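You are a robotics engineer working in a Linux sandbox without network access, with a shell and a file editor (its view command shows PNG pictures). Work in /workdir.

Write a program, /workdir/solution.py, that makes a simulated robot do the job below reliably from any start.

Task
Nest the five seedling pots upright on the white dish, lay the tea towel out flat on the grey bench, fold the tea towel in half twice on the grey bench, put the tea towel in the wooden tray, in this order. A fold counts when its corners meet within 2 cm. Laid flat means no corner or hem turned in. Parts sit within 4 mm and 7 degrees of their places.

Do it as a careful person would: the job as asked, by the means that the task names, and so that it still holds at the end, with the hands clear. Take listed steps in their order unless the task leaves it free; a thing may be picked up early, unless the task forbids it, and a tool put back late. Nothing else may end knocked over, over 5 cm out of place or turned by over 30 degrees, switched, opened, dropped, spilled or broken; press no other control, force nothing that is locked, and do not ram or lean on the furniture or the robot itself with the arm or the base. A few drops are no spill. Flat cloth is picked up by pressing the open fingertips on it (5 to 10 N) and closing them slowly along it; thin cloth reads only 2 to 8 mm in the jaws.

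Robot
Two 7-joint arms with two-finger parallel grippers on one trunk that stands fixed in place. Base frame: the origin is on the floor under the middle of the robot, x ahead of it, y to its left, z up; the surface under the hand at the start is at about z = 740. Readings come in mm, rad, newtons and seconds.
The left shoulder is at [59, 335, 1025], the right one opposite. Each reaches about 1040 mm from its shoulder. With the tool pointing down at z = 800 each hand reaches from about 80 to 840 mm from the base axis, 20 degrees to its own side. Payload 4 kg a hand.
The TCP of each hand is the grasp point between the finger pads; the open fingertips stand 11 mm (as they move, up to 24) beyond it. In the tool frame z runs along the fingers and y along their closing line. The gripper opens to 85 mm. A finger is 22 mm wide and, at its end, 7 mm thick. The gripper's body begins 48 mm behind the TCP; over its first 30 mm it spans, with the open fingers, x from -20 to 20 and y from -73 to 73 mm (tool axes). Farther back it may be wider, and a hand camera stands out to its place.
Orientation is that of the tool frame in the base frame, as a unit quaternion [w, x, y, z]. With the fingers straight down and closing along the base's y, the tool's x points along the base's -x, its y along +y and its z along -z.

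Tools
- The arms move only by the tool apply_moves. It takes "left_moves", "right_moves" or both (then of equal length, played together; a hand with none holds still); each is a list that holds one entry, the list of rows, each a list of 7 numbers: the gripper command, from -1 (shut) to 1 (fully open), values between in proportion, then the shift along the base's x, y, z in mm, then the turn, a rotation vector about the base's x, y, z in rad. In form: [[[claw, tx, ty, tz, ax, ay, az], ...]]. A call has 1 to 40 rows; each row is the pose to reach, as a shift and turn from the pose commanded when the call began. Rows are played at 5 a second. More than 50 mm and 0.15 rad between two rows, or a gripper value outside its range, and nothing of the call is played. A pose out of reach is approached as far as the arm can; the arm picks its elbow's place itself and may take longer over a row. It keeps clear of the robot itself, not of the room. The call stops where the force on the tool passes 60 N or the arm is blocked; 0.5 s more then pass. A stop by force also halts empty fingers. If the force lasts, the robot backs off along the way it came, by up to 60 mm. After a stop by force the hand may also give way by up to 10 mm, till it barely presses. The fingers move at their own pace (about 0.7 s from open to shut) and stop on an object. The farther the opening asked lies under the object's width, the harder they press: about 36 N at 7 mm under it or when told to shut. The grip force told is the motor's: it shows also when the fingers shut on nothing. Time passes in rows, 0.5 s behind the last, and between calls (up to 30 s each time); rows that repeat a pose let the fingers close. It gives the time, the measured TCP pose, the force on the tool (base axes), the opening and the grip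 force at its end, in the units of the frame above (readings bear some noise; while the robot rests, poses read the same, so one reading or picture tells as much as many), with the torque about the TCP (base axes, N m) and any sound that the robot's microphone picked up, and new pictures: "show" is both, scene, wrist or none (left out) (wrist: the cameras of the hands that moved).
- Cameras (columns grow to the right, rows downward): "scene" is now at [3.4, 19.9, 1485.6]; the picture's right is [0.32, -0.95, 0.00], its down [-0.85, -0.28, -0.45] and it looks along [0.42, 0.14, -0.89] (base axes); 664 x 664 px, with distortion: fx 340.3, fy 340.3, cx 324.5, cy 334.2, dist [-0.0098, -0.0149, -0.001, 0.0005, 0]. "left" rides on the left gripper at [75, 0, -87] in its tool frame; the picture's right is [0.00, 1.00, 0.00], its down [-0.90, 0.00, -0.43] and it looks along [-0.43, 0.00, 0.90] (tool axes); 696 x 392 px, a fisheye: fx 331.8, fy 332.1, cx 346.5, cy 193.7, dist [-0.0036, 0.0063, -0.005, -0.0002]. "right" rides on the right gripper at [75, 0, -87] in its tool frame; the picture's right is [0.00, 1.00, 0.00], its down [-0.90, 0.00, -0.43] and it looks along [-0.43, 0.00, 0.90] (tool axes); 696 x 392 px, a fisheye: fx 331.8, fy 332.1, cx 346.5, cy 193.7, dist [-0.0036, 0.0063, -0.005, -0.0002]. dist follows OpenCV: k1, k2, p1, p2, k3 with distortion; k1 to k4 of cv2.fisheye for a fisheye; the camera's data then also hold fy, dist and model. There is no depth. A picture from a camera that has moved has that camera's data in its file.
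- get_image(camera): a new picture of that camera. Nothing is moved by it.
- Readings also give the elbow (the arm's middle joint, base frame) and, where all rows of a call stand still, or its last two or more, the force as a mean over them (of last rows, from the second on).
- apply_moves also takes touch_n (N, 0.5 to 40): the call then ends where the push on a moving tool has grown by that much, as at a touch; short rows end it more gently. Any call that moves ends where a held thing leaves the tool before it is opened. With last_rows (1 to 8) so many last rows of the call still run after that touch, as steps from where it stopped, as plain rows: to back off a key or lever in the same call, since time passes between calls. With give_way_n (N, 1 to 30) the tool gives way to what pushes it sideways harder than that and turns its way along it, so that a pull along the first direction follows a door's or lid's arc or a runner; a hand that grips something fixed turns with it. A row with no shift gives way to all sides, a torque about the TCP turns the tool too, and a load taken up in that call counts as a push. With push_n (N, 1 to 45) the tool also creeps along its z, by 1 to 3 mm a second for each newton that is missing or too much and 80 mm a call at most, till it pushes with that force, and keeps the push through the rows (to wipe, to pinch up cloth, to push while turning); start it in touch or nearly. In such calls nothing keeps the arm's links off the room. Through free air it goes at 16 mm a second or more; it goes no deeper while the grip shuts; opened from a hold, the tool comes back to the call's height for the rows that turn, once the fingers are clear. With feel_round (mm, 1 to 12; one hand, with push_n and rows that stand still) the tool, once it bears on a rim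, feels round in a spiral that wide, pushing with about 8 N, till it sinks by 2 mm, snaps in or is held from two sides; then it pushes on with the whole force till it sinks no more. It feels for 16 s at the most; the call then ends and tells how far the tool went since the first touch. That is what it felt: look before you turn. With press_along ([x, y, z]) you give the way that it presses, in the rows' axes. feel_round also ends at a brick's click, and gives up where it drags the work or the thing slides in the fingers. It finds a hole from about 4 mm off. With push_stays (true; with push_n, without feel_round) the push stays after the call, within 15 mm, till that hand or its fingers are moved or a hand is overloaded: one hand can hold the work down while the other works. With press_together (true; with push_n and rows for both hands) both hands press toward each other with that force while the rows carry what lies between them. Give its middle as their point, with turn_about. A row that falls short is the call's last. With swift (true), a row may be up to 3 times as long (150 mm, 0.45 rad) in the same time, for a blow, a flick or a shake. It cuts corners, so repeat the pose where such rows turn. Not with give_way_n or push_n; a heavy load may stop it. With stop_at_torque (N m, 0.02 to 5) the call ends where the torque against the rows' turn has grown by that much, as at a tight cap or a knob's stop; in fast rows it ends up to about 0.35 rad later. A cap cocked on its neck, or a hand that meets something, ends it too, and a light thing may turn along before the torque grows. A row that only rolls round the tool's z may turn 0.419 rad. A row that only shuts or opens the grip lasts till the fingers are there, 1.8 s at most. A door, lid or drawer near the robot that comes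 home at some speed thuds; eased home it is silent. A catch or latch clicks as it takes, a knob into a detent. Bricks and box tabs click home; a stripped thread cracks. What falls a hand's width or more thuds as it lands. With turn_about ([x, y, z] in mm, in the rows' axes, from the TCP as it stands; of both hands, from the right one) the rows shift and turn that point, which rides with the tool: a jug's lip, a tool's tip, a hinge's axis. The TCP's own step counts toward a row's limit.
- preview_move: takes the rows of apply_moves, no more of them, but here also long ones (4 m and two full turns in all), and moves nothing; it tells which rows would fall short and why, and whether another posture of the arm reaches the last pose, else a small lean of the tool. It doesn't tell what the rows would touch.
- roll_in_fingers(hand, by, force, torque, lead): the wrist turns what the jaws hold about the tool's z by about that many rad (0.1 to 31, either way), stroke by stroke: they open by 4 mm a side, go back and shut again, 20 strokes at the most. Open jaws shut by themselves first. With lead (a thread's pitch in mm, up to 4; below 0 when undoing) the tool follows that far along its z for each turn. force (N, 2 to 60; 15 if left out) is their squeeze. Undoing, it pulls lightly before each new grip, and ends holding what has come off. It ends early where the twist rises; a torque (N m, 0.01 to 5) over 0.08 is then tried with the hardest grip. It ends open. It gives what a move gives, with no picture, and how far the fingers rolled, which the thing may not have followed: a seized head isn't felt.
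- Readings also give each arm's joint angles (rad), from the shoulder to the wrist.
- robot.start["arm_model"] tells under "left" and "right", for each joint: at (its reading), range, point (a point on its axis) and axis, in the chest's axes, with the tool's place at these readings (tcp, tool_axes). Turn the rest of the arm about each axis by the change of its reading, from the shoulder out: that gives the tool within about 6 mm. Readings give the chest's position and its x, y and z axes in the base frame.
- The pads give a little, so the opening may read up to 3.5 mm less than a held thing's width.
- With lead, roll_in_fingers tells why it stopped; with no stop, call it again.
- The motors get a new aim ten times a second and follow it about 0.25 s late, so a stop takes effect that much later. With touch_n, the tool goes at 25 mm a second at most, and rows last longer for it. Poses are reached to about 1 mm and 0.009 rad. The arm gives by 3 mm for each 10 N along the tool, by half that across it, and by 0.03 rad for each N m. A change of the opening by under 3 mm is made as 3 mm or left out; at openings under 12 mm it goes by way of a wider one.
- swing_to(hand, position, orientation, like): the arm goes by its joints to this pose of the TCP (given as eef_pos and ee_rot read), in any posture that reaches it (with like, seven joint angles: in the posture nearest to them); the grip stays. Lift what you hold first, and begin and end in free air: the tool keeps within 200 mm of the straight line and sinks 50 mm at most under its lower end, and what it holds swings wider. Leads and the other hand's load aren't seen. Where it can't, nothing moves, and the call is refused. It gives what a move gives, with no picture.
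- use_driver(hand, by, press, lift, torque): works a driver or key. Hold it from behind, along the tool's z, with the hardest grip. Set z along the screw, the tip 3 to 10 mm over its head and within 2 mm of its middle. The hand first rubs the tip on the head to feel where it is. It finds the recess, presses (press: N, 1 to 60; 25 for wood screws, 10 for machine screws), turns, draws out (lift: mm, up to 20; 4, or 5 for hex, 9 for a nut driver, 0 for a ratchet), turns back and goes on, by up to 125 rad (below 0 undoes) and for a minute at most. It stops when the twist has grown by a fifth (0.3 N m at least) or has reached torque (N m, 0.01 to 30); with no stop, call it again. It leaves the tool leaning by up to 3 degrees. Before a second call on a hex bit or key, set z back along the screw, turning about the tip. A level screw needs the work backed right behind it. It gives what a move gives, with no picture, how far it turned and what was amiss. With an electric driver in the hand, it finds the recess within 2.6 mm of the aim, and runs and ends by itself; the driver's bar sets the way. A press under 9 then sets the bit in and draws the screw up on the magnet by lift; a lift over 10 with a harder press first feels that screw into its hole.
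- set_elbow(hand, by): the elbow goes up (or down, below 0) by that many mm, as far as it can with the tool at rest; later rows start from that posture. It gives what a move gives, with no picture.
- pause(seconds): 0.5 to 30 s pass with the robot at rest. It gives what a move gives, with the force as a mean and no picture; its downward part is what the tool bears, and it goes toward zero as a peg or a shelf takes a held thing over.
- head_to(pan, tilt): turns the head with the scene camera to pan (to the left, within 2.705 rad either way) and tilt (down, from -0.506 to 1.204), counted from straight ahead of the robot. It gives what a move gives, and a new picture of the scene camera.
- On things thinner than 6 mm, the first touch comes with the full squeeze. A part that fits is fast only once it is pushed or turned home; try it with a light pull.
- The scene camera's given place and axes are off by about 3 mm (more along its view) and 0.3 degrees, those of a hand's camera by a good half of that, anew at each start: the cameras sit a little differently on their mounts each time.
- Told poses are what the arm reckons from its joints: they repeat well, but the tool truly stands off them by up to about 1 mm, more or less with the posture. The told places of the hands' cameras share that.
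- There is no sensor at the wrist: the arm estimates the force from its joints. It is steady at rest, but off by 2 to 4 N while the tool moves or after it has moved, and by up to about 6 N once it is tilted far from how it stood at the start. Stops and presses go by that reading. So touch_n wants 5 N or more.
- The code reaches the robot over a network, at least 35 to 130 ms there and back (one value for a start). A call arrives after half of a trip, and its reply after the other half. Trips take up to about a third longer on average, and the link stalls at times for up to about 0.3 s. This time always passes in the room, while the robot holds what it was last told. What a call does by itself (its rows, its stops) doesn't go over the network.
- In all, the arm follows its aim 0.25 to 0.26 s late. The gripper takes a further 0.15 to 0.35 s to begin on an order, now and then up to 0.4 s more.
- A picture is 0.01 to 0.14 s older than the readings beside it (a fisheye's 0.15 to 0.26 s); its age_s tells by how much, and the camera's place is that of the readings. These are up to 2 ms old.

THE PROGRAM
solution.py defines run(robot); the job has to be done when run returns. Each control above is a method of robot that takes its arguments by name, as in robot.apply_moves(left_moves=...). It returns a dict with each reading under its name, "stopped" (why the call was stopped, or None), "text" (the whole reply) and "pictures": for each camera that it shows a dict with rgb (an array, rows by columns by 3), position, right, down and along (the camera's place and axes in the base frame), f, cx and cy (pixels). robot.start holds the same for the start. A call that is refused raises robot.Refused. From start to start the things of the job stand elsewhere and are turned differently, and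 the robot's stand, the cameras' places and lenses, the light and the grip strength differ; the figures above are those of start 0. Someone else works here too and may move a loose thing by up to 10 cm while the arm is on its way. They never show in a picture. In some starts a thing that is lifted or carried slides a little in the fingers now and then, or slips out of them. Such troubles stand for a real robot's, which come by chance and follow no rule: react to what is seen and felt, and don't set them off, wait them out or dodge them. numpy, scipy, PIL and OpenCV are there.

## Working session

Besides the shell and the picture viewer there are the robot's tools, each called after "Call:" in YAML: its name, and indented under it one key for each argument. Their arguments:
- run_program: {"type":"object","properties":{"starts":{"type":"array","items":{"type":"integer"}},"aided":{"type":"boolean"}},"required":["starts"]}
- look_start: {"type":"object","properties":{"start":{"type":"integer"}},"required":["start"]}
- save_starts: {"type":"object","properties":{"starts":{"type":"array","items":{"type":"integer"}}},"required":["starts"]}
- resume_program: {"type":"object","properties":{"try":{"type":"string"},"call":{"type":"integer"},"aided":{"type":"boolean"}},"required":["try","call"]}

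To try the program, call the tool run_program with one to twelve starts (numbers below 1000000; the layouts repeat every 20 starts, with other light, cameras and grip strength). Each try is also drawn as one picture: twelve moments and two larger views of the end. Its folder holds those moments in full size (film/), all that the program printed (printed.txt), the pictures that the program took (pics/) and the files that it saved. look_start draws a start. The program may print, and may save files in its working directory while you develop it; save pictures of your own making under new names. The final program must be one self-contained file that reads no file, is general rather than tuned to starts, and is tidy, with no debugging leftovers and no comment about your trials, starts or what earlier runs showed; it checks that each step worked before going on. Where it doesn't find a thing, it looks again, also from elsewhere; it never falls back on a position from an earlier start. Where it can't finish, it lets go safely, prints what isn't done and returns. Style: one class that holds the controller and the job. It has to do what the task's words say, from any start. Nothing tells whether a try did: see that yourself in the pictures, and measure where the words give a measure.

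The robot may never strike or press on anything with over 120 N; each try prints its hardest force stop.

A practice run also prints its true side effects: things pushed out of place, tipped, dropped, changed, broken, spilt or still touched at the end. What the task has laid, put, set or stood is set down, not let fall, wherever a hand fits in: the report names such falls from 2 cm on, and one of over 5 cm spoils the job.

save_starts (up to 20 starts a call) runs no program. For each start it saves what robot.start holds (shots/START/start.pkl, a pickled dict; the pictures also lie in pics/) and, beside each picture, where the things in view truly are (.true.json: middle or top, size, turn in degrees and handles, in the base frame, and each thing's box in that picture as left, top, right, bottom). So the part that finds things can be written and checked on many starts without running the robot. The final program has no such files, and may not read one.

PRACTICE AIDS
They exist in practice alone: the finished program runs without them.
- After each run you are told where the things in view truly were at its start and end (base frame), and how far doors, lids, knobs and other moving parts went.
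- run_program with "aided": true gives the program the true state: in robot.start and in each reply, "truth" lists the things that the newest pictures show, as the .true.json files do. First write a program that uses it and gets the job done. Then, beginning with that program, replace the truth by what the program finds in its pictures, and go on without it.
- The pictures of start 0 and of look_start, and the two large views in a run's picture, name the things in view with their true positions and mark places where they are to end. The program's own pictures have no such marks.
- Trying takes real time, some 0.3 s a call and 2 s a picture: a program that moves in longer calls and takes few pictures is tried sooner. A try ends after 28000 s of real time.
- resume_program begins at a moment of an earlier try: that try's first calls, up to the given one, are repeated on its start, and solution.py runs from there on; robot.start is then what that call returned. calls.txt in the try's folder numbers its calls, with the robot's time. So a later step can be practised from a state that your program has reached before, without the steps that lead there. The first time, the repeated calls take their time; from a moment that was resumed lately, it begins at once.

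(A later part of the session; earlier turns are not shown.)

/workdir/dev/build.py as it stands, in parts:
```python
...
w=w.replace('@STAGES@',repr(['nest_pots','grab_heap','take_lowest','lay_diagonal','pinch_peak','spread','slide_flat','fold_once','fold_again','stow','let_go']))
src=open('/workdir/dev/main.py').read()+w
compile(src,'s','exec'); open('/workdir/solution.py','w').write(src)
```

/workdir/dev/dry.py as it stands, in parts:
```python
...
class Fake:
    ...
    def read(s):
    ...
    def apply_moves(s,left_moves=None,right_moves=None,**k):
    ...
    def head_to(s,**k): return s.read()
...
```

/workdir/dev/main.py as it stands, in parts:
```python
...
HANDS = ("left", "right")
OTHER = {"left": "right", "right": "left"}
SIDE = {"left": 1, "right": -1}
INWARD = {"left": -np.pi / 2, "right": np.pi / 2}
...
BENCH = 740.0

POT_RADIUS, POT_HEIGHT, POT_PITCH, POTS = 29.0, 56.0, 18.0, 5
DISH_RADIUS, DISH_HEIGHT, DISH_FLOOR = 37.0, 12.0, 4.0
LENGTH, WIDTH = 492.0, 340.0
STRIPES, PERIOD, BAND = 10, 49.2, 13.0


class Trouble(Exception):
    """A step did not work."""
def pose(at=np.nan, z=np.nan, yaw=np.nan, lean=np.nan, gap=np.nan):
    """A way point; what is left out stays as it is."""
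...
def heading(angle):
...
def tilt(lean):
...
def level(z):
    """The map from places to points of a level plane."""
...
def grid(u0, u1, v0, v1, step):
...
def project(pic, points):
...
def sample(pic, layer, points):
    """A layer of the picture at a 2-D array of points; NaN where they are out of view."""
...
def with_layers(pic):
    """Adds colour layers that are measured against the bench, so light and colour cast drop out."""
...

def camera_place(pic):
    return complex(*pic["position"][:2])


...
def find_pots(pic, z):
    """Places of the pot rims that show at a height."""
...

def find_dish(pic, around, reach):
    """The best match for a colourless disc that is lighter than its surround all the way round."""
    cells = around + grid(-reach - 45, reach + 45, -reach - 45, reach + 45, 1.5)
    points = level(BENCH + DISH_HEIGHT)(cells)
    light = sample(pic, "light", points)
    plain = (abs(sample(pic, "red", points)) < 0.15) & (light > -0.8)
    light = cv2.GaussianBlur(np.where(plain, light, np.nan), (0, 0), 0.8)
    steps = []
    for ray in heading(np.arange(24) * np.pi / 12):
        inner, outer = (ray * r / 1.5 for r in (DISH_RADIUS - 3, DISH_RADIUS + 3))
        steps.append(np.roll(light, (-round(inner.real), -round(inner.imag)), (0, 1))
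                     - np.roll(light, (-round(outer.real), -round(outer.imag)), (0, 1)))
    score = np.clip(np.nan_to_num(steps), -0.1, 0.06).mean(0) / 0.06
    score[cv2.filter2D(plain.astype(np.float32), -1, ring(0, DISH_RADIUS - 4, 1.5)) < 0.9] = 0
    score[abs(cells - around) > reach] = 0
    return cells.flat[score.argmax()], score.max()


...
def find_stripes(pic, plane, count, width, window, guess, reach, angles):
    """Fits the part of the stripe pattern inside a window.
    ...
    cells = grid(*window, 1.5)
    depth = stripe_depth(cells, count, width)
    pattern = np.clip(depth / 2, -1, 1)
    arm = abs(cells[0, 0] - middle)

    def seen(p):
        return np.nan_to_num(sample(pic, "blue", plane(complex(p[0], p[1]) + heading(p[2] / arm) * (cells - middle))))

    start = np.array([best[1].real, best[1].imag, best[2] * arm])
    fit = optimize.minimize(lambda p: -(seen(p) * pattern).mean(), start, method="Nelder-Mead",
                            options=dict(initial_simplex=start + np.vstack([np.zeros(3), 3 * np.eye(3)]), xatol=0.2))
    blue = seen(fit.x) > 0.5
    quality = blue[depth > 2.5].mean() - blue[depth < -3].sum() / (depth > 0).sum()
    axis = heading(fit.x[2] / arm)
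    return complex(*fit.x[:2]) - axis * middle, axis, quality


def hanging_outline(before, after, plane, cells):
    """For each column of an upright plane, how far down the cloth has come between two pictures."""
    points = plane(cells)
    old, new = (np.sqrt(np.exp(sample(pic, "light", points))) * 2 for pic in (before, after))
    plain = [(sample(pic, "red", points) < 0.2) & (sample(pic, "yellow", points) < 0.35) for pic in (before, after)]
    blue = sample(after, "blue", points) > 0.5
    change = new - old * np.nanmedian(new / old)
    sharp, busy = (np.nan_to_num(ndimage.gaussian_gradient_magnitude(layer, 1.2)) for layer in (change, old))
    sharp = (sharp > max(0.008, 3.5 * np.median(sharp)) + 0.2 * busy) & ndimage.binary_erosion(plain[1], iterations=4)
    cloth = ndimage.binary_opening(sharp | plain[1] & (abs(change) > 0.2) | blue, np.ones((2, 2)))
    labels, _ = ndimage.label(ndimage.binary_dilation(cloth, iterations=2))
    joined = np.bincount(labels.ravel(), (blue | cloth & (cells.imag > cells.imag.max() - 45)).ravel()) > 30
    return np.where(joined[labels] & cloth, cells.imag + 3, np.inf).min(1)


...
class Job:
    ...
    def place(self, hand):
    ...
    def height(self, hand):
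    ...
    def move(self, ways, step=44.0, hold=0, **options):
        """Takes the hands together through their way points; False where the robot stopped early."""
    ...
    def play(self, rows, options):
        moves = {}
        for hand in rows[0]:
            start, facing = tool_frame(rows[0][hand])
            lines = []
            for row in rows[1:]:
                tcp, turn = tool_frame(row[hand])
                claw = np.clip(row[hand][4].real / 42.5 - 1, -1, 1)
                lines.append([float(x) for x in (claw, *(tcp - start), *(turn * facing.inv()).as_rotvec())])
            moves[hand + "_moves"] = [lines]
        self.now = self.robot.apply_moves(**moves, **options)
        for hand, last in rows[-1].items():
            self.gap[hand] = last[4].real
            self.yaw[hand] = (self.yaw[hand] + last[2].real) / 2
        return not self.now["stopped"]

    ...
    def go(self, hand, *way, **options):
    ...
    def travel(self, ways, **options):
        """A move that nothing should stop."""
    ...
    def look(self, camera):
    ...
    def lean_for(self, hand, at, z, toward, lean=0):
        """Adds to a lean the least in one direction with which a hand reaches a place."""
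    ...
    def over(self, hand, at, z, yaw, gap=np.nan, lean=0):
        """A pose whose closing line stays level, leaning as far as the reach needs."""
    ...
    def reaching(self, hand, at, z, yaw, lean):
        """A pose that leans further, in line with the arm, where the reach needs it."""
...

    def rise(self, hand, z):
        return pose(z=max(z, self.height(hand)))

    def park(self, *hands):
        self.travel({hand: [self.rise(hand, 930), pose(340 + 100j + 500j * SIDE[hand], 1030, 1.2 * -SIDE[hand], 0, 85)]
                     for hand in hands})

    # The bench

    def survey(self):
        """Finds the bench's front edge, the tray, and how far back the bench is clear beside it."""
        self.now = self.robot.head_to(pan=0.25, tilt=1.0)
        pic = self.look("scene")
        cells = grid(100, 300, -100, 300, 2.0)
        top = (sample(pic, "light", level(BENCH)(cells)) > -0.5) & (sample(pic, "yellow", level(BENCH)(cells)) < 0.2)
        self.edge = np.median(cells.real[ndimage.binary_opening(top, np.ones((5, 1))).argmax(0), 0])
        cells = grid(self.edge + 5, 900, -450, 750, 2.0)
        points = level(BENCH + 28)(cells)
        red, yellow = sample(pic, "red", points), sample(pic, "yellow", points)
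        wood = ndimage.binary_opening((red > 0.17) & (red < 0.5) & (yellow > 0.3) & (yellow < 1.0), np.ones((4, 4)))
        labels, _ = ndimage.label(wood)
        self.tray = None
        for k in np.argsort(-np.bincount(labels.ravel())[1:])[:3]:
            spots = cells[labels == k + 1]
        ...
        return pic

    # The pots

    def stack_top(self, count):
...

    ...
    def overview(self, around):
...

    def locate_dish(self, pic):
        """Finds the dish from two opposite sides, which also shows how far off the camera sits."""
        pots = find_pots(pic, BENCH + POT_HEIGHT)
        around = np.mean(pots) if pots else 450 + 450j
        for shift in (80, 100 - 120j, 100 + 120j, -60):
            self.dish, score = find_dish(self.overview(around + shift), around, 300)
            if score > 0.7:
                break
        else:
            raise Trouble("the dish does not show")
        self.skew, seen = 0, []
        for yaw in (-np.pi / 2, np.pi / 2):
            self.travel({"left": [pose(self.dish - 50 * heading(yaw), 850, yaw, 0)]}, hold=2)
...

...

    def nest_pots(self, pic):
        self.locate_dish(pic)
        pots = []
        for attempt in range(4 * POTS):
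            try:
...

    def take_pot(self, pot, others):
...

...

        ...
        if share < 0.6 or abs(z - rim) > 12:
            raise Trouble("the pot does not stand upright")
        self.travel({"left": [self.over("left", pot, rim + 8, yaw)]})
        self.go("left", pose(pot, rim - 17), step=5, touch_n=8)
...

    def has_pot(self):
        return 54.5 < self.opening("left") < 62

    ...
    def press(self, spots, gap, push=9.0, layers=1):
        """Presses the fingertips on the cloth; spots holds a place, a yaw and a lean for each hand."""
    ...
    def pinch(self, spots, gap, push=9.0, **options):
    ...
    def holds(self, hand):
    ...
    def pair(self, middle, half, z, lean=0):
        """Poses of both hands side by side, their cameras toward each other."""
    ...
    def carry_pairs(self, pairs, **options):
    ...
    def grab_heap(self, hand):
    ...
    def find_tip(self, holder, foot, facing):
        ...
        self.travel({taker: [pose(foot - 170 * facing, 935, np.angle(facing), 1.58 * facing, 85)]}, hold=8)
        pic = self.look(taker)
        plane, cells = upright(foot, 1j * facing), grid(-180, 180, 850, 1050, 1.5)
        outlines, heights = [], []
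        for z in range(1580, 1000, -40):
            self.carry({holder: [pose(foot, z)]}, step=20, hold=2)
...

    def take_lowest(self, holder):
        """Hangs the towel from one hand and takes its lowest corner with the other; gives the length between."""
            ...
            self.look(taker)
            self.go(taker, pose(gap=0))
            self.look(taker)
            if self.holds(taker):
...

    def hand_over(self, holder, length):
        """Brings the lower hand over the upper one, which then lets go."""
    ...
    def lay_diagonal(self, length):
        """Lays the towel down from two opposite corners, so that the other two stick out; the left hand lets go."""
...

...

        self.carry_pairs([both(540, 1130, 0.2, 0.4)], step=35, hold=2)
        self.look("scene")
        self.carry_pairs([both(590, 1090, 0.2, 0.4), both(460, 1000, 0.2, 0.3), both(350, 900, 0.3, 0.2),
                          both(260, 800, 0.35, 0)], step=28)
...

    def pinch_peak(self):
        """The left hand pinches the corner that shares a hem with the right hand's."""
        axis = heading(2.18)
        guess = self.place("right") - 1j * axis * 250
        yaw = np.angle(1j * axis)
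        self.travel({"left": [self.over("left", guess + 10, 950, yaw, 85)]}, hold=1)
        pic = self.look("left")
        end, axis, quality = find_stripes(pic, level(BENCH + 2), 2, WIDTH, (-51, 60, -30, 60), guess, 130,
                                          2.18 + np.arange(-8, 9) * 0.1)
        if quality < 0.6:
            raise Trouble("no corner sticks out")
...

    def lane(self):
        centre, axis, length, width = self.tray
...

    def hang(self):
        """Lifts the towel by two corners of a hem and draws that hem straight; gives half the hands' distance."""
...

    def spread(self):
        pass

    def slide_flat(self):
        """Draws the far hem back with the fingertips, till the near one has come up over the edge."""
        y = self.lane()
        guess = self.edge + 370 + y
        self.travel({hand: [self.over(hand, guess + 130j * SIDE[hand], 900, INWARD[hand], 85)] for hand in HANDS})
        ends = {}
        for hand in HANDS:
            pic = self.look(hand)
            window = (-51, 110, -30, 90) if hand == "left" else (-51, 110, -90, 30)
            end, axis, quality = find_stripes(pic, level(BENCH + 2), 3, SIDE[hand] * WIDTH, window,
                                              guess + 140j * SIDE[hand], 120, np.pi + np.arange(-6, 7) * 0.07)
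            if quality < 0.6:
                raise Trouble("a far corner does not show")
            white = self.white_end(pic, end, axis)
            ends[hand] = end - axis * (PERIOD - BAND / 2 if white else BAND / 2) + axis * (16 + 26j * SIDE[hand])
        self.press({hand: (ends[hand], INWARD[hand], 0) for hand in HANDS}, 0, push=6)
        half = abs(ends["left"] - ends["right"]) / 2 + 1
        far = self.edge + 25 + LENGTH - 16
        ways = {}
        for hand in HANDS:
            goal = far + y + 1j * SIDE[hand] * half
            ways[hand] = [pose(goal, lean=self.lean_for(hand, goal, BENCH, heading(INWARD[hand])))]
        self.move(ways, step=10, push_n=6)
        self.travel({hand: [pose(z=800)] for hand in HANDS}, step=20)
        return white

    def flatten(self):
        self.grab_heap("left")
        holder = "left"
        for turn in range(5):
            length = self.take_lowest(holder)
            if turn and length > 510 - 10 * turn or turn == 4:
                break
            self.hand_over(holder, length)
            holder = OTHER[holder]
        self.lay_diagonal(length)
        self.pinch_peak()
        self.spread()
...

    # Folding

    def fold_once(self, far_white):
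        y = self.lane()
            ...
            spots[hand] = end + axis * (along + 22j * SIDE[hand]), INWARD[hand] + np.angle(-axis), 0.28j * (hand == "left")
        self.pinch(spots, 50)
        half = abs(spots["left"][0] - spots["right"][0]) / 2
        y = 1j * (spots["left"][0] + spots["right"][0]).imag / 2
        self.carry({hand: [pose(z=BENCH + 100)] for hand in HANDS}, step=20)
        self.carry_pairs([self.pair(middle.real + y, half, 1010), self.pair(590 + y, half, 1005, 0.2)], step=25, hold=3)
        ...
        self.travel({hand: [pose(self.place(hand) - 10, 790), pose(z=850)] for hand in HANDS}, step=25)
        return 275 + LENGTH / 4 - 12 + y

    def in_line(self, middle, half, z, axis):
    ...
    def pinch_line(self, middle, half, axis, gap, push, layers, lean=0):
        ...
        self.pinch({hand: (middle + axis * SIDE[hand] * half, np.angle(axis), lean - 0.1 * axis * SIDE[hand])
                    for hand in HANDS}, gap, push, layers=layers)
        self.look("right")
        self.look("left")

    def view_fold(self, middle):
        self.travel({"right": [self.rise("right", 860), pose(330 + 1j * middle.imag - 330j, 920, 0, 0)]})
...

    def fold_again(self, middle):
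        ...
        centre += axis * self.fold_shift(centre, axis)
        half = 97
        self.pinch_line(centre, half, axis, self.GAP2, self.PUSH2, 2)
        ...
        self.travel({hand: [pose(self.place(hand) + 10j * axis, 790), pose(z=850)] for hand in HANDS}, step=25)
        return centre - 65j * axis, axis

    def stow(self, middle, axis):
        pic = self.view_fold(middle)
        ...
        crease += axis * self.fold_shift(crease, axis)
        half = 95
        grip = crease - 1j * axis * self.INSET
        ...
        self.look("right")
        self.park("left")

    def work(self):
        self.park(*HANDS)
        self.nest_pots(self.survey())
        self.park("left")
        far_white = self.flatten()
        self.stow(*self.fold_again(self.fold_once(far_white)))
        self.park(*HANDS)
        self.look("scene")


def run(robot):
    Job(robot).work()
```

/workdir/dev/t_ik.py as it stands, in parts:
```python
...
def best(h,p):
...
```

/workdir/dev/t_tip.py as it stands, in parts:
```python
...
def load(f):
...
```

```bash
cd /workdir && r=runs/013_start13; python dev/sheet.py viz/a.png 2 1.0 $r/s011*.pkl $r/s012*.pkl; python - <<'E'
import pickle,glob
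for f in sorted(glob.glob('/workdir/runs/013_start13/s01[12]*.pkl')):
    d=pickle.load(open(f,'rb'))
    print([{k:v for k,v in t.items() if k!='name'} for t in d['truth'] if 'pot' in t['name'] and t['tilt']>5])
import json
for s in range(20):
    T=json.load(open(f'/workdir/shots/{s}/pics/000_left.true.json'))['things']+json.load(open(f'/workdir/shots/{s}/pics/000_scene.true.json'))['things']
    P=sorted({tuple(int(x) for x in t['centre'][:2]) for t in T if t['name']=='seedling pot'})
    d=[t['centre'][:2] for t in T if t['name']=='white dish'][0]
    tw=[t['centre'][:2] for t in T if t['name']=='tea towel'][0]
    ts=[(t['centre'][:2],t.get('size')) for t in T if 'shirt' in t['name']][:1]
    print(s,d,P,tw,ts)
E
grep -n "left the tool\|gap 0\.[0-3]" runs/01[0-2]*/log.txt | head; grep -c . runs/012_start13/log.txt; tail -5 runs/012_start13/log.txt | cut -c1-150
```

```text
[{'centre': [373.0, 544.0, 764.0], 'size': [58.0, 58.0, 56.0], 'yaw': -134.0, 'tilt': 72, 'foot_top_z': [722.0, 807.0]}]
[{'centre': [373.0, 544.0, 764.0], 'size': [58.0, 58.0, 56.0], 'yaw': -134.0, 'tilt': 72, 'foot_top_z': [722.0, 807.0]}]
0 [507.0, 508.0] [(267, 610), (284, 511), (356, 599), (401, 497), (490, 595)] [448.0, 157.0] []
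1 [506.0, 419.0] [(268, 535), (279, 438), (386, 573), (390, 477), (491, 543)] [448.0, 107.0] []
2 [516.0, 462.0] [(278, 589), (291, 503), (382, 470), (407, 607), (490, 595)] [448.0, 157.0] []
3 [514.0, 488.0] [(278, 513), (300, 631), (380, 501), (401, 613), (483, 583)] [448.0, 157.0] []
4 [510.0, 474.0] [(275, 618), (282, 508), (380, 598), (407, 502), (480, 590)] [448.0, 157.0] []
5 [511.0, 482.0] [(256, 610), (295, 487), (370, 604), (393, 500), (485, 598)] [448.0, 157.0] []
6 [505.0, 479.0] [(276, 488), (276, 593), (380, 594), (404, 513), (494, 600)] [448.0, 157.0] []
7 [509.0, 482.0] [(257, 577), (290, 500), (374, 605), (413, 481), (491, 579)] [448.0, 157.0] []
8 [498.0, 548.0] [(263, 690), (290, 597), (373, 691), (388, 593), (487, 679)] [448.0, 257.0] []
9 [508.0, 472.0] [(273, 582), (290, 500), (376, 601), (377, 475), (480, 598)] [448.0, 157.0] []
10 [512.0, 497.0] [(281, 494), (297, 580), (391, 511), (401, 599), (490, 595)] [448.0, 157.0] []
11 [511.0, 464.0] [(288, 516), (295, 610), (381, 491), (414, 623), (490, 595)] [448.0, 157.0] []
12 [508.0, 472.0] [(280, 522), (308, 633), (401, 580), (406, 486), (492, 583)] [448.0, 157.0] [([808.0, 74.0], None)]
13 [506.0, 463.0] [(268, 621), (285, 520), (380, 618), (387, 501), (483, 596)] [448.0, 157.0] []
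14 [504.0, 430.0] [(267, 541), (291, 450), (394, 567), (405, 480), (490, 545)] [448.0, 107.0] []
15 [509.0, 488.0] [(255, 600), (280, 487), (369, 623), (392, 496), (481, 583)] [448.0, 157.0] []
16 [509.0, 449.0] [(289, 593), (292, 488), (380, 471), (384, 603), (489, 587)] [448.0, 157.0] []
17 [511.0, 481.0] [(271, 582), (291, 492), (398, 606), (413, 498), (491, 591)] [448.0, 157.0] []
18 [505.0, 456.0] [(282, 580), (294, 488), (376, 469), (391, 615), (479, 599)] [448.0, 157.0] []
19 [506.0, 476.0] [(276, 634), (279, 493), (389, 590), (414, 478), (480, 592)] [448.0, 157.0] []
runs/011_start3/log.txt:169:201s/559 take_lowest_493 | l 533.0+23.2j z957.3 F[-0.7, 1.3, -0.4] gap 0.0 gf 18 
runs/011_start5/log.txt:148:165s/474 take_lowest_493 | r 523.2-30.5j z947.2 F[0.9, -1.2, 2.9] gap 0.0 gf 34 
runs/012_start16/log.txt:187:233s/560 press_495 | l 530.9+341.3j z747.9 F[-0.7, 0.4, 0.4] gap 0.0 gf 33 | r 529.7+50.2j z748.7 F[0.9, -2.6, -0.6] gap 0.0 gf 27 
runs/012_start16/log.txt:188:234s/564 bear_down_501 | l 531.6+341.4j z742.2 F[0.4, -0.5, 2.1] gap 0.0 gf 34 | r 529.3+50.2j z741.5 F[-1.0, 0.0, 5.1] gap 0.0 gf 28 
runs/012_start16/log.txt:189:235s/569 bear_down_501 | l 531.7+341.4j z741.9 F[-1.5, 0.3, 6.2] gap 0.0 gf 34 | r 529.5+50.4j z741.4 F[-1.5, -0.5, 6.8] gap 0.0 gf 27 
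runs/012_start16/log.txt:190:239s/583 slide_flat_667 | l 682.5+349.3j z742.1 F[-1.7, 1.1, 8.8] gap 0.0 gf 33 | r 682.3+57.4j z744.1 F[-2.5, -1.2, 8.2] gap 0.0 gf 27 
runs/012_start16/log.txt:191:240s/587 slide_flat_668 | l 682.4+349.3j z796.8 F[-2.3, -0.5, 2.2] gap 0.0 gf 34 | r 682.5+55.4j z795.5 F[0.4, -1.9, 0.3] gap 0.0 gf 28 
runs/012_start8/log.txt:196:231s/659 press_495 | l 533.9+476.4j z761.3 F[1.1, -3.4, 21.9] gap 0.0 gf 35 MISS 13 | r 538.1+177.2j z750.6 F[1.7, 1.0, -0.6] gap 0.0 gf 32 
runs/012_start8/log.txt:197:233s/666 bear_down_501 | l 530.6+476.0j z763.6 F[0.0, -0.1, 8.4] gap 0.0 gf 35 | r 538.2+178.1j z742.5 F[0.3, 0.4, 0.6] gap 0.0 gf 33 
runs/012_start8/log.txt:198:234s/675 bear_down_501 | l 530.6+476.4j z764.0 F[0.5, 0.5, 6.5] gap 0.0 gf 34 | r 539.0+178.7j z741.6 F[-0.6, -0.1, 5.2] gap 0.0 gf 32 
230
  File "solution.py", line 575, in take_lowest
    raise Trouble("the towel's lowest corner could not be taken")
<run_path>.Trouble: the towel's lowest corner could not be taken

    s056_run_924_scene [[441, 55, 943], [462, -36, 939], [523, -67, 1056], [458, 32, 1160]] open 0.08
```

View /workdir/viz/a.png

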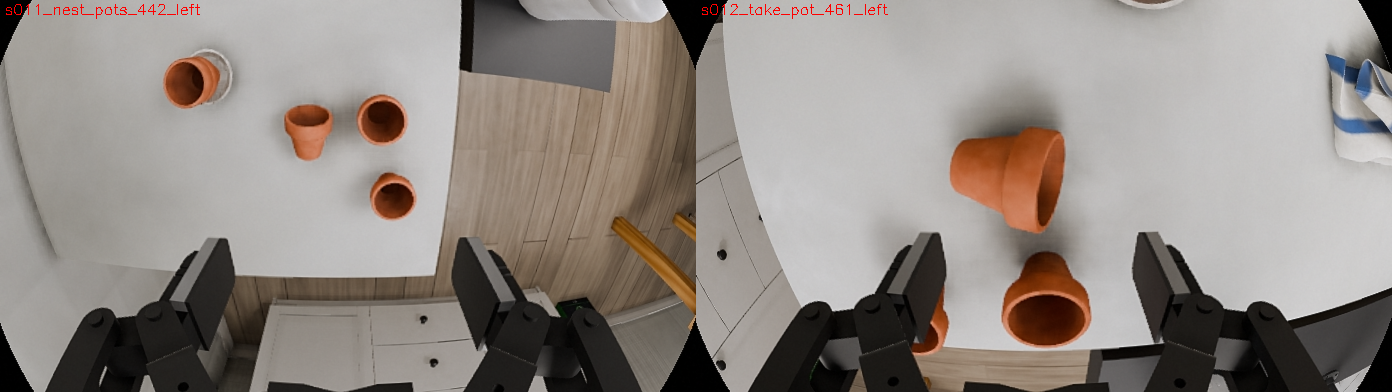

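```bash
cd /workdir && cp dev/main.py dev/main_v2.py && cat > /tmp/edit1.py <<'E'
import re
s=open('dev/main.py').read()
def rep(a,b,n=1):
    global s
    assert s.count(a)>=1,a
    s=s.replace(a,b) if n==0 else s.replace(a,b,n)
def cut(a,b,new):
    global s
    i=s.index(a); j=s.index(b,i); s=s[:i]+new+s[j:]

rep('''POT_RADIUS, POT_HEIGHT, POT_PITCH, POTS = 29.0, 56.0, 18.0, 5
''','''POT_RADIUS, POT_HEIGHT, POT_PITCH, POTS = 29.0, 56.0, 18.0, 5
POT_PARTS = (((8.5, 29.0), (-8.5, 29.0)), ((-8.5, 24.5), (-47.5, 17.0)))
LYING_TILT, LYING_COLLAR = 1.26, 30.0
''')
rep('''STRIPES, PERIOD, BAND = 10, 49.2, 13.0
''','''STRIPES, PERIOD, BAND = 10, 49.2, 13.0
HEM = {False: BAND / 2, True: PERIOD - BAND / 2}
''')
rep('''def find_dish(''','''def fit_lying_pot(pic, guess):
    """The middle of a lying pot's collar, the bearing of its mouth, and the share of its outline that fits."""
    clay, circle = pic["red"] > 0.45, heading(np.arange(20) * np.pi / 10)
    parts = [np.vstack([level(z)(radius * circle) for z, radius in part]) for part in POT_PARTS]

    def misfit(p):
        drawn = np.zeros(clay.shape, np.uint8)
        for part in parts:
            points = tilt(-LYING_TILT * heading(p[2] / 30)).apply(part) + [p[0], p[1], BENCH + LYING_COLLAR]
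            cv2.fillConvexPoly(drawn, cv2.convexHull(np.c_[project(pic, points)].round().astype(np.int32)), 1)
        return -clay[drawn > 0].sum() / max(drawn.sum(), 1)

    starts = [np.array([at.real, at.imag, 30 * angle]) for angle in np.arange(8) * np.pi / 4
              for at in [guess + 12 * heading(angle)]]
    fit = min((descend(misfit, start, 8) for start in starts), key=lambda fit: fit.fun)
    return complex(*fit.x[:2]), fit.x[2] / 30, -fit.fun


def find_edge(pic, around):
    """How far ahead the bench begins."""
    cells = around.imag * 1j + grid(120, 330, -150, 150, 2.0)
    top = (sample(pic, "light", level(BENCH)(cells)) > -0.5) & (sample(pic, "yellow", level(BENCH)(cells)) < 0.2)
    return np.median(cells.real[ndimage.binary_opening(top, np.ones((9, 1))).argmax(0), 0])


def find_tray(pic):
    """The tray's middle, its long axis, its length and its width, or None."""
    cells = grid(190, 900, -550, 750, 2.0)
    red, yellow = (sample(pic, layer, level(BENCH + 28)(cells)) for layer in ("red", "yellow"))
    wood = ndimage.binary_opening((red > 0.17) & (red < 0.5) & (yellow > 0.3) & (yellow < 1.0), np.ones((4, 4)))
    labels, _ = ndimage.label(wood)
    for k in np.argsort(-np.bincount(labels.ravel())[1:])[:3]:
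        spots = cells[labels == k + 1]
        centre, size, angle = cv2.minAreaRect(np.c_[spots.real, spots.imag].astype(np.float32))
        if 200 < min(size) < 275 and 280 < max(size) < 350:
            axis = heading(np.radians(angle)) * (1 if size[0] > size[1] else 1j)
            return complex(*centre), axis * np.sign(axis.real), max(size), min(size)
    return None


def find_dish(''')
rep('''def camera_place(pic):''','''def descend(cost, start, step):
    simplex = start + np.vstack([np.zeros(len(start)), step * np.eye(len(start))])
    return optimize.minimize(cost, start, method="Nelder-Mead", options=dict(initial_simplex=simplex, xatol=0.2))


def camera_place(pic):''')
cut('''    start = np.array([best[1].real''','''    blue = seen(fit.x)''','''    fit = descend(lambda p: -(seen(p) * pattern).mean(), np.array([best[1].real, best[1].imag, best[2] * arm]), 3)
''')
rep('''def hanging_outline(''','''def white_hem(pic, end, axis, inward):
    """Whether a white hem lies out flat beyond a stripe, at the given distances along that stripe."""
    points = level(BENCH + 2)(end + axis * grid(-58, -26, min(inward), max(inward), 1.0))
    cloth = sample(pic, "light", points) + 2 * sample(pic, "red", points) + 2 * sample(pic, "yellow", points)
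    profile = ndimage.uniform_filter1d(cloth.mean(1), 4)
    steps = profile[7:] - profile[:-7]
    return bool(0.025 < steps[7:18].max() - np.median(steps).clip(0) and steps.max() < 0.6)


def blue_hem(pic, end, axis, inward):
    """Whether a stripe shows at the given distances along it."""
    points = level(BENCH + 2)(end + axis * grid(-3, 3, min(inward), max(inward), 1.0))
    return bool((sample(pic, "blue", points) > 0.5).mean() > 0.6)


def find_corner(pic, guess, side, bearings, reach):
    """A corner of the towel: its place, the direction of its long edge, and whether its hem is the white one."""
    window = (-51, 60, *sorted((-30 * side, 70 * side)))
    end, axis, quality = find_stripes(pic, level(BENCH + 2), 2, side * WIDTH, window, guess, reach, bearings)
    if quality < 0.7:
        raise Trouble("a corner of the towel does not show")
    white = white_hem(pic, end, axis, (8 * side, 60 * side))
    return end - axis * HEM[white], axis, white


def hanging_outline(''')
rep('''        self.now = self.robot.apply_moves(**moves, **options)
''','''        try:
            self.now = self.robot.apply_moves(**moves, **options)
        except self.robot.Refused as refusal:
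            raise Trouble(f"a move was refused: {refusal}") from refusal
''')
cut('''    # The bench''','''    # The pots''','''    def locate_tray(self):
        for pan, nod in ((0.1, 1.0), (-0.25, 1.1), (0.4, 0.9)):
            self.now = self.robot.head_to(pan=pan, tilt=nod)
            self.tray = find_tray(self.look("scene"))
            if self.tray:
                return
        for at in (450 - 250j, 450 + 0j):
            self.travel({"right": [self.over("right", at, 1080, INWARD["right"], 85)]}, hold=1)
            self.tray = find_tray(self.look("right"))
            self.park("right")
            if self.tray:
                return
        raise Trouble("the tray does not show")

''')
rep('''    def locate_dish(self, pic):
        """Finds the dish from two opposite sides, which also shows how far off the camera sits."""
        pots = find_pots(pic, BENCH + POT_HEIGHT)
''','''    def locate_dish(self):
        """Finds the dish from two opposite sides, which also shows how far off the camera sits."""
        self.now = self.robot.head_to(pan=0.25, tilt=1.0)
        pots = find_pots(self.look("scene"), BENCH + POT_HEIGHT)
''')
rep('''            self.dish, score = find_dish(self.overview(around + shift), around, 300)
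''','''            pic = self.overview(around + shift)
            self.dish, score = find_dish(pic, around, 300)
''')
rep('''        self.skew, seen = 0, []
''','''        self.edge = find_edge(pic, camera_place(pic))
        self.skew, seen = 0, []
''')
rep('''    def nest_pots(self, pic):
        self.locate_dish(pic)
''','''    def nest_pots(self):
        self.locate_dish()
''')
rep('''            raise Trouble("the pot does not stand upright")
''','''            self.stand_up(near[0], others)
            raise Trouble("the pot was not upright")
''')
rep('''    def has_pot(self):''','''    def stand_up(self, pot, others):
        """Takes a lying pot by its collar with the hand leaning, and tips it upright onto a free spot."""
        clear = self.stack_top(POTS) + 40
        self.travel({"left": [pose(pot - 35 * heading(self.yaw["left"]), clear, gap=85)]}, hold=1)
        collar, mouth, share = fit_lying_pot(self.look("left"), pot)
        if share < 0.9:
            return
        mouth = (mouth + 2.3) % (2 * np.pi) - 2.3

        def grip(at, z, yaw, lean, beyond):
            return pose(at + beyond * np.sin(lean) * heading(yaw), z - beyond * np.cos(lean), yaw, lean * heading(yaw))

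        z, lean = BENCH + LYING_COLLAR, -0.4
        self.travel({"left": [pose(collar, clear, mouth, 0, 78), grip(collar, z, mouth, lean, -45)]})
        self.go("left", grip(collar, z, mouth, lean, 12), step=5, touch_n=10)
        self.go("left", pose(gap=52))
        if not self.has_pot():
            self.go("left", pose(gap=78))
            return
        spots = (self.dish + grid(-230, -30, 40, 170, 10.0)).ravel()
        spot = spots[abs(spots[:, None] - others).min(1).argmax()]
        z, yaw = BENCH + POT_HEIGHT - 8.5, -np.pi / 2
        self.travel({"left": [pose(z=clear), grip(spot, clear + 12, yaw, lean, 12),
                              grip(spot, clear, yaw, lean + LYING_TILT, 12), grip(spot, z + 15, yaw, lean + LYING_TILT, 12)]})
        self.go("left", pose(z=self.height("left") - 18), step=3, touch_n=5)
        self.go("left", pose(gap=76))
        self.travel({"left": [grip(spot, z, yaw, lean + LYING_TILT, -50), pose(z=clear)]}, step=25)

    def has_pot(self):''')
rep('''            self.look(taker)
            self.go(taker, pose(gap=0))
            self.look(taker)
''','''            self.go(taker, pose(gap=0))
''')
rep('''step=35, hold=2)
        self.look("scene")
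''','''step=35, hold=2)
''')
cut('''    def pinch_peak(self):''','''    def lane(self):''','''    def pinch_peak(self):
        """The left hand pinches the corner that shares a hem with the right hand's."""
        axis = heading(2.18)
        guess = self.place("right") - 1j * axis * 250
        yaw = np.angle(1j * axis)
        self.travel({"left": [self.over("left", guess + 10, 950, yaw, 85)]}, hold=1)
        corner, axis, _ = find_corner(self.look("left"), guess, 1, 2.18 + np.arange(-8, 9) * 0.1, 130)
        self.pinch({"left": (corner + axis * (36 + 16j), yaw + np.angle(1j * axis / heading(yaw)), 0)}, 54)

''')
cut('''    def spread(self):''','''    # Folding''','''    def spread(self):
        """Lays the hanging towel down toward the robot, its free hem trailing."""
        half, y = self.hang(), self.lane()
        self.carry_pairs([self.pair(730 + y, half, 1290, 1.25)], step=22, hold=3)
        way = [(720, 1225, 1.2), (615, 1168, 0.9), (450, 1030, 0.4), (310, 870, 0), (self.edge + 25, 765, 0)]
        self.carry_pairs([self.pair(x + y, half, z, lean) for x, z, lean in way], step=22)
        self.move({hand: [pose(gap=60)] for hand in HANDS})
        self.travel({hand: [pose(self.place(hand) - 10, 790), pose(z=850)] for hand in HANDS}, step=20)

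    def slide(self, starts, middle):
        """Slides the towel under the shut fingertips, till they are side by side about a middle."""
        self.press({hand: (starts[hand], INWARD[hand], 0) for hand in HANDS}, 0, push=6)
        half = abs(starts["left"] - starts["right"]) / 2 + 1
        goals = {hand: middle + 1j * SIDE[hand] * half for hand in HANDS}
        self.move({hand: [pose(at, lean=self.lean_for(hand, at, BENCH, heading(INWARD[hand])))]
                   for hand, at in goals.items()}, step=10, push_n=6)
        self.travel({hand: [pose(z=800)] for hand in HANDS}, step=20)

    def view_sides(self, x, z):
        """Pictures of the towel's two long edges, each with the place where that edge is expected."""
        places = {hand: x + self.lane() + 135j * SIDE[hand] for hand in HANDS}
        self.travel({hand: [self.rise(hand, 890), self.over(hand, at, z, INWARD[hand], 85)] for hand, at in places.items()}, hold=1)
        return {hand: (self.look(hand), at) for hand, at in places.items()}

    def smooth(self):
        """Lets the near hem fall open over the bench's edge, then draws the towel back by its far hem."""
        y = self.lane()
        self.slide({hand: self.edge + 145 + y + 105j * SIDE[hand] for hand in HANDS}, self.edge + 25 + y)
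        starts = {}
        for hand, (pic, guess) in self.view_sides(self.edge + 310, 900).items():
            corner, axis, _ = find_corner(pic, guess, SIDE[hand], np.pi + np.arange(-6, 7) * 0.07, 120)
            starts[hand] = corner + axis * (18 + 62j * SIDE[hand])
        self.slide(starts, self.edge + 22 + LENGTH - 18 + y)

    def check_flat(self):
        """Gives the middle and direction of each long edge and whether the far hem is white, or None if not flat."""
        edges, hems = {}, []
        for hand, (pic, guess) in self.view_sides(self.edge + 22 + LENGTH / 2, 960).items():
            side = SIDE[hand]
            window = (-30, 475, *sorted((-30 * side, 110 * side)))
            far, axis, quality = find_stripes(pic, level(BENCH + 2), STRIPES, side * WIDTH, window, guess, 60,
                                              np.pi + np.arange(-6, 7) * 0.03)
            near = far + axis * (STRIPES - 1) * PERIOD
            ends = (far, axis, (5 * side, 25 * side)), (near, -axis, (-5 * side, -25 * side))
            if quality < 0.9 or not all(blue_hem(pic, *end) for end in ends):
                return None
            hems.append([white_hem(pic, *end) for end in ends])
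            edges[hand] = far + axis * (LENGTH / 2 - HEM[hems[-1][0]]), axis
        return (edges, hems[0][0]) if hems[0] == hems[1] and sum(hems[0]) == 1 else None

    def pinch_near_hem(self):
        spots = {}
        for hand, (pic, guess) in self.view_sides(self.edge + 70, 900).items():
            corner, axis, _ = find_corner(pic, guess, -SIDE[hand], np.arange(-6, 7) * 0.05, 70)
            spots[hand] = corner + axis * (36 - 18j * SIDE[hand]), INWARD[hand] + np.angle(axis), 0
        self.pinch(spots, 54)

    def flatten(self):
        holder = "left"
        self.grab_heap(holder)
        for turn in range(5):
            length = self.take_lowest(holder)
            if turn and length > 565 - 12 * turn or turn == 4:
                break
            self.hand_over(holder, length)
            holder = OTHER[holder]
        self.lay_diagonal(length)
        self.pinch_peak()
        for turn in range(3):
            if turn:
                self.pinch_near_hem()
            self.spread()
            self.smooth()
            flat = self.check_flat()
            if flat:
                return flat
        raise Trouble("the towel does not lie flat")

''')
cut('''    def fold_once(self, far_white):''','''        self.pinch(spots, 50)''','''    def fold_once(self, edges, white):
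        """Lifts the towel by the middles of its long edges and lays it down doubled, the crease toward the robot."""
        spots = {hand: (at + 22j * SIDE[hand] * axis, INWARD[hand] + np.angle(-axis), 0.28j * (hand == "left"))
                 for hand, (at, axis) in edges.items()}
        middle = (spots["left"][0] + spots["right"][0]) / 2
''')
rep('''        y = 1j * (spots["left"][0] + spots["right"][0]).imag / 2
''','''        y = 1j * middle.imag
''')
rep('''hold=3)
        self.look("scene")
''','''hold=3)
''',0)
rep('''        return 275 + LENGTH / 4 - 12 + y
''','''        return 275 + LENGTH / 4 - 12 + y, white
''')
rep('''layers=layers)
        self.look("right")
        self.look("left")
''','''layers=layers)
''')
cut('''    def view_fold(self, middle):''','''        half = 97''','''    def view_fold(self, hand, middle, axis, z, width, white):
        """Fits the top layer of the folded towel; gives its far right corner and the direction to its far hem."""
        self.travel({hand: [self.rise(hand, 900), pose(middle - 20j * axis, 1000, np.angle(-1j * axis), 0, 85)]}, hold=1)
        pic = self.look(hand)
        guess = middle + axis * (LENGTH / 4 - HEM[white] - 62)
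        end, back, quality = find_stripes(pic, level(z), 4, -width, (-45, 169, -width - 25, 25), guess, 42,
                                          np.angle(-axis) + np.arange(-6, 7) * 0.03)
        return end - back * HEM[white], -back

    def fold_again(self, middle, white):
        self.park("right")
        corner, axis = self.view_fold("left", middle, 1, BENCH + 4, WIDTH, white)
        centre = corner + axis * (-LENGTH / 4 + 3 + 1j * WIDTH / 2)
''')
rep('''        return centre - 65j * axis, axis
''','''        return centre - 70j * axis, axis, white
''')
cut('''    def stow(self, middle, axis):''','''        half = 95''','''    def stow(self, middle, axis, white):
        self.park("right")
        corner, axis = self.view_fold("left", middle, axis, BENCH + 8, WIDTH / 2 - 10, white)
        self.locate_tray()
        crease = corner + axis * (-LENGTH / 4 + 3 + 1j * (WIDTH / 2 - 5))
''')
cut('''        self.look("right")
        self.park("left")''','''def run(robot)''','''        self.park("left")
        self.view_fold("right", centre, axis, BENCH + 14, WIDTH / 2 - 10, white)

    # The whole job

    def let_go(self):
        """Sets down whatever cloth is held and takes the hands clear."""
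        self.now = self.robot.pause(seconds=0.5)
        lower, upper = sorted(HANDS, key=lambda hand: (self.gap[hand] < 1 and self.holds(hand), self.height(hand)))
        self.go(lower, pose(gap=85))
        self.park(lower)
        if self.gap[upper] < 1 and self.holds(upper):
            y, yaw = self.lane(), INWARD[upper] / 2
            self.travel({upper: [self.rise(upper, 1000), self.reaching(upper, 520 + y, 1150, yaw, 0.6 * heading(yaw)),
                                 self.over(upper, 480 + y, 950, yaw), self.over(upper, 350 + y, 785, yaw)]}, step=30)
            self.go(upper, pose(gap=85))
        self.park(upper)

    def handle_towel(self):
        self.locate_tray()
        for _ in range(8):
            try:
                self.stow(*self.fold_again(*self.fold_once(*self.flatten())))
                return
            except Trouble as trouble:
                print("Starting the towel again:", trouble)
                self.let_go()
        raise Trouble("the towel could not be folded")

    def work(self):
        self.park(*HANDS)
        self.nest_pots()
        self.park("left")
        self.handle_towel()
        self.park(*HANDS)


''')
open('dev/main.py','w').write(s)
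E
python /tmp/edit1.py && python -c "
import sys; sys.path.insert(0,'dev')
import main,pickle,glob,numpy as np
from main import *
for f in sorted(glob.glob('runs/013_start13/s0*_left.pkl'))[9:30:2]:
    d=pickle.load(open(f,'rb')); p=with_layers(d['pic'])
    t=[t for t in d['truth'] if 'pot' in t['name'] and t['tilt']>5]
    if not t: continue
    g=min(find_pots(p,796),key=lambda x:abs(x-373-544j))
    c,m,s=fit_lying_pot(p,g); print(f[-26:],np.round(c,1),round(np.degrees(m)),round(s,3),np.round(c-18.5*heading(m),1),t[0]['centre'])
f='runs/013_start13/s010_take_pot_461_left.pkl'; p=with_layers(pickle.load(open(f,'rb'))['pic']); print('upright',fit_lying_pot(p,380+618j))
for f in sorted(glob.glob('runs/01[23]_start*/s002*.pkl')):
    p=with_layers(pickle.load(open(f,'rb'))['pic']); q=with_layers(pickle.load(open(glob.glob(f.split('s002')[0]+'s001*')[0],'rb'))['pic']); print(f[5:17],find_edge(p,camera_place(p)),np.round(find_tray(q),2))
"
```

```text
011_nest_pots_442_left.pkl (390.6+539.3j) 31 0.735 (374.7+529.9j) [373.0, 544.0, 764.0]
013_nest_pots_442_left.pkl (389.2+538.8j) 30 0.816 (373.2+529.5j) [373.0, 544.0, 764.0]
015_nest_pots_442_left.pkl (375.4+525.6j) 267 0.79 (376.3+544.1j) [373.0, 544.0, 764.0]
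017_nest_pots_442_left.pkl (374.1+522.8j) 262 0.797 (376.8+541.1j) [373.0, 544.0, 764.0]
019_nest_pots_442_left.pkl (374.2+523.2j) 263 0.792 (376.4+541.6j) [373.0, 544.0, 764.0]
021_nest_pots_442_left.pkl (375.3+522.4j) 261 0.783 (378.2+540.7j) [373.0, 544.0, 764.0]
023_nest_pots_442_left.pkl (389.5+540j) 31 0.693 (373.7+530.5j) [373.0, 544.0, 764.0]
025_nest_pots_442_left.pkl (389.4+536.7j) 24 0.824 (372.5+529.2j) [373.0, 544.0, 764.0]
027_nest_pots_442_left.pkl (388.5+536.8j) 23 0.803 (371.5+529.6j) [373.0, 544.0, 764.0]
029_nest_pots_442_left.pkl (372.4+521.1j) 260 0.799 (375.7+539.3j) [373.0, 544.0, 764.0]
031_nest_pots_442_left.pkl (371.9+521j) 253 0.804 (377.2+538.7j) [373.0, 544.0, 764.0]
upright ((379.45946169017077+617.3203574983254j), np.float64(5.826684562060132), np.float64(0.9456497427868485))
012_start11/ 120.0 [448.76-152.67j   0.91  -0.42j 315.66  +0.j   233.47  +0.j  ]
012_start13/ 120.0 [449.11-136.51j   0.96  +0.28j 311.76  +0.j   236.16  +0.j  ]
012_start15/ 120.0 [482.16-1.3112e+02j   1.  -2.0000e-02j 316.2 +0.0000e+00j
 233.41+0.0000e+00j]
012_start16/ 120.0 [475.31-163.73j   0.92  -0.39j 316.01  +0.j   233.01  +0.j  ]
012_start6/s 120.0 [481.73-148.j     0.98  +0.19j 315.72  +0.j   236.24  +0.j  ]
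012_start8/s 120.0 [417.45-31.47j   0.96 +0.26j 313.74 +0.j   234.57 +0.j  ]
013_start11/ 120.0 [448.84-152.56j   0.91  -0.41j 315.81  +0.j   233.05  +0.j  ]
013_start12/ 120.0 [489.92-124.62j   0.98  +0.2j  318.1   +0.j   237.3   +0.j  ]
013_start13/ 120.0 [449.03-136.6j    0.96  +0.28j 312.03  +0.j   236.19  +0.j  ]
013_start14/ 120.0 [408.78-196.24j   0.9   -0.43j 314.39  +0.j   232.4   +0.j  ]
013_start15/ 120.0 [482.17-1.3115e+02j   1.  -2.0000e-02j 316.2 +0.0000e+00j
 233.44+0.0000e+00j]
013_start6/s 120.0 [481.81-148.04j   0.98  +0.2j  315.75  +0.j   236.12  +0.j  ]
```

```bash
cd /workdir && cat > /tmp/t.py <<'E'
import sys; sys.path.insert(0,'dev')
import main,pickle,glob,numpy as np
from main import *
ims=[]
for f in sorted(glob.glob('runs/013_start13/s01[1245]*_left.pkl')):
    d=pickle.load(open(f,'rb')); p=with_layers(d['pic'])
    u,v=map(int,project(p,np.array([373,544,764.])))
    c,m,s=fit_lying_pot(p,373+544j)
    im=np.ascontiguousarray(p['rgb'][:,:,::-1]); R=cv2.cvtColor(np.clip(p['red']*250,0,255).astype(np.uint8),cv2.COLOR_GRAY2BGR); R[p['red']>0.45,0]=255
    R=cv2.resize(R,None,fx=3,fy=3,interpolation=0)
    circle=heading(np.arange(20)*np.pi/10)
    for part in POT_PARTS:
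        pts=tilt(-LYING_TILT*heading(m)).apply(np.vstack([level(z)(r*circle) for z,r in part]))+[c.real,c.imag,BENCH+LYING_COLLAR]
        cv2.polylines(R,[cv2.convexHull((np.c_[project(p,pts)]*3+1).astype(np.int32))],True,(0,0,255))
    ims.append(R[3*(v-65):3*(v+65),3*(u-65):3*(u+65)]); print(c,np.degrees(m),s)
cv2.imwrite('viz/a.png',np.hstack(ims))
for f in sorted(glob.glob('runs/01[23]_start*/s002*.pkl'))[::2]:
    p=with_layers(pickle.load(open(f,'rb'))['pic']); y=camera_place(p).imag
    pts=level(740)(grid(150,210,y+100,y+140,6.0)); print(np.round(np.nanmean(sample(p,'light',pts),1),2),np.round(np.nanmean(sample(p,'yellow',pts),1),2)[:4],np.round(np.nanmean(sample(p,'red',pts),1),2)[:4],round(y))
E
python /tmp/t.py
```

```text
(391.80212673352185+539.0839864162831j) 28.355432498117718 0.7336244541484717
(373.04964508105166+525.5851080600937j) 263.0857252637393 0.9005136221527468
(372.62751084567714+526.6955127213353j) 261.7366789257715 0.9027338454586534
(392.6373880738404+541.9864588350415j) 37.026108343422564 0.7963709677419355
[-0.28 -0.25 -0.3  -0.28 -0.25 -0.23  0.12  0.11  0.11  0.11  0.11] [0.11 0.1  0.11 0.1 ] [0.1  0.1  0.1  0.09] 471
[-0.31 -0.34 -0.31 -0.32 -0.31 -0.2   0.13  0.14  0.12  0.1   0.02] [0.1  0.1  0.09 0.1 ] [0.11 0.12 0.11 0.12] 462
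[-0.29 -0.34 -0.34 -0.29 -0.32 -0.2   0.07  0.07  0.08  0.07  0.07] [0.1  0.12 0.12 0.1 ] [0.11 0.12 0.12 0.11] 457
[-0.28 -0.25 -0.29 -0.28 -0.25 -0.22  0.12  0.12  0.11  0.11  0.11] [0.11 0.1  0.1  0.1 ] [0.1  0.1  0.1  0.09] 472
[-0.28 -0.31 -0.26 -0.29 -0.26 -0.27  0.12  0.13  0.12  0.12  0.12] [0.12 0.12 0.11 0.12] [0.11 0.12 0.11 0.11] 465
[-0.32 -0.34 -0.29 -0.32 -0.3  -0.12  0.14  0.14  0.13  0.11  0.07] [0.09 0.1  0.09 0.1 ] [0.12 0.12 0.11 0.11] 461
```

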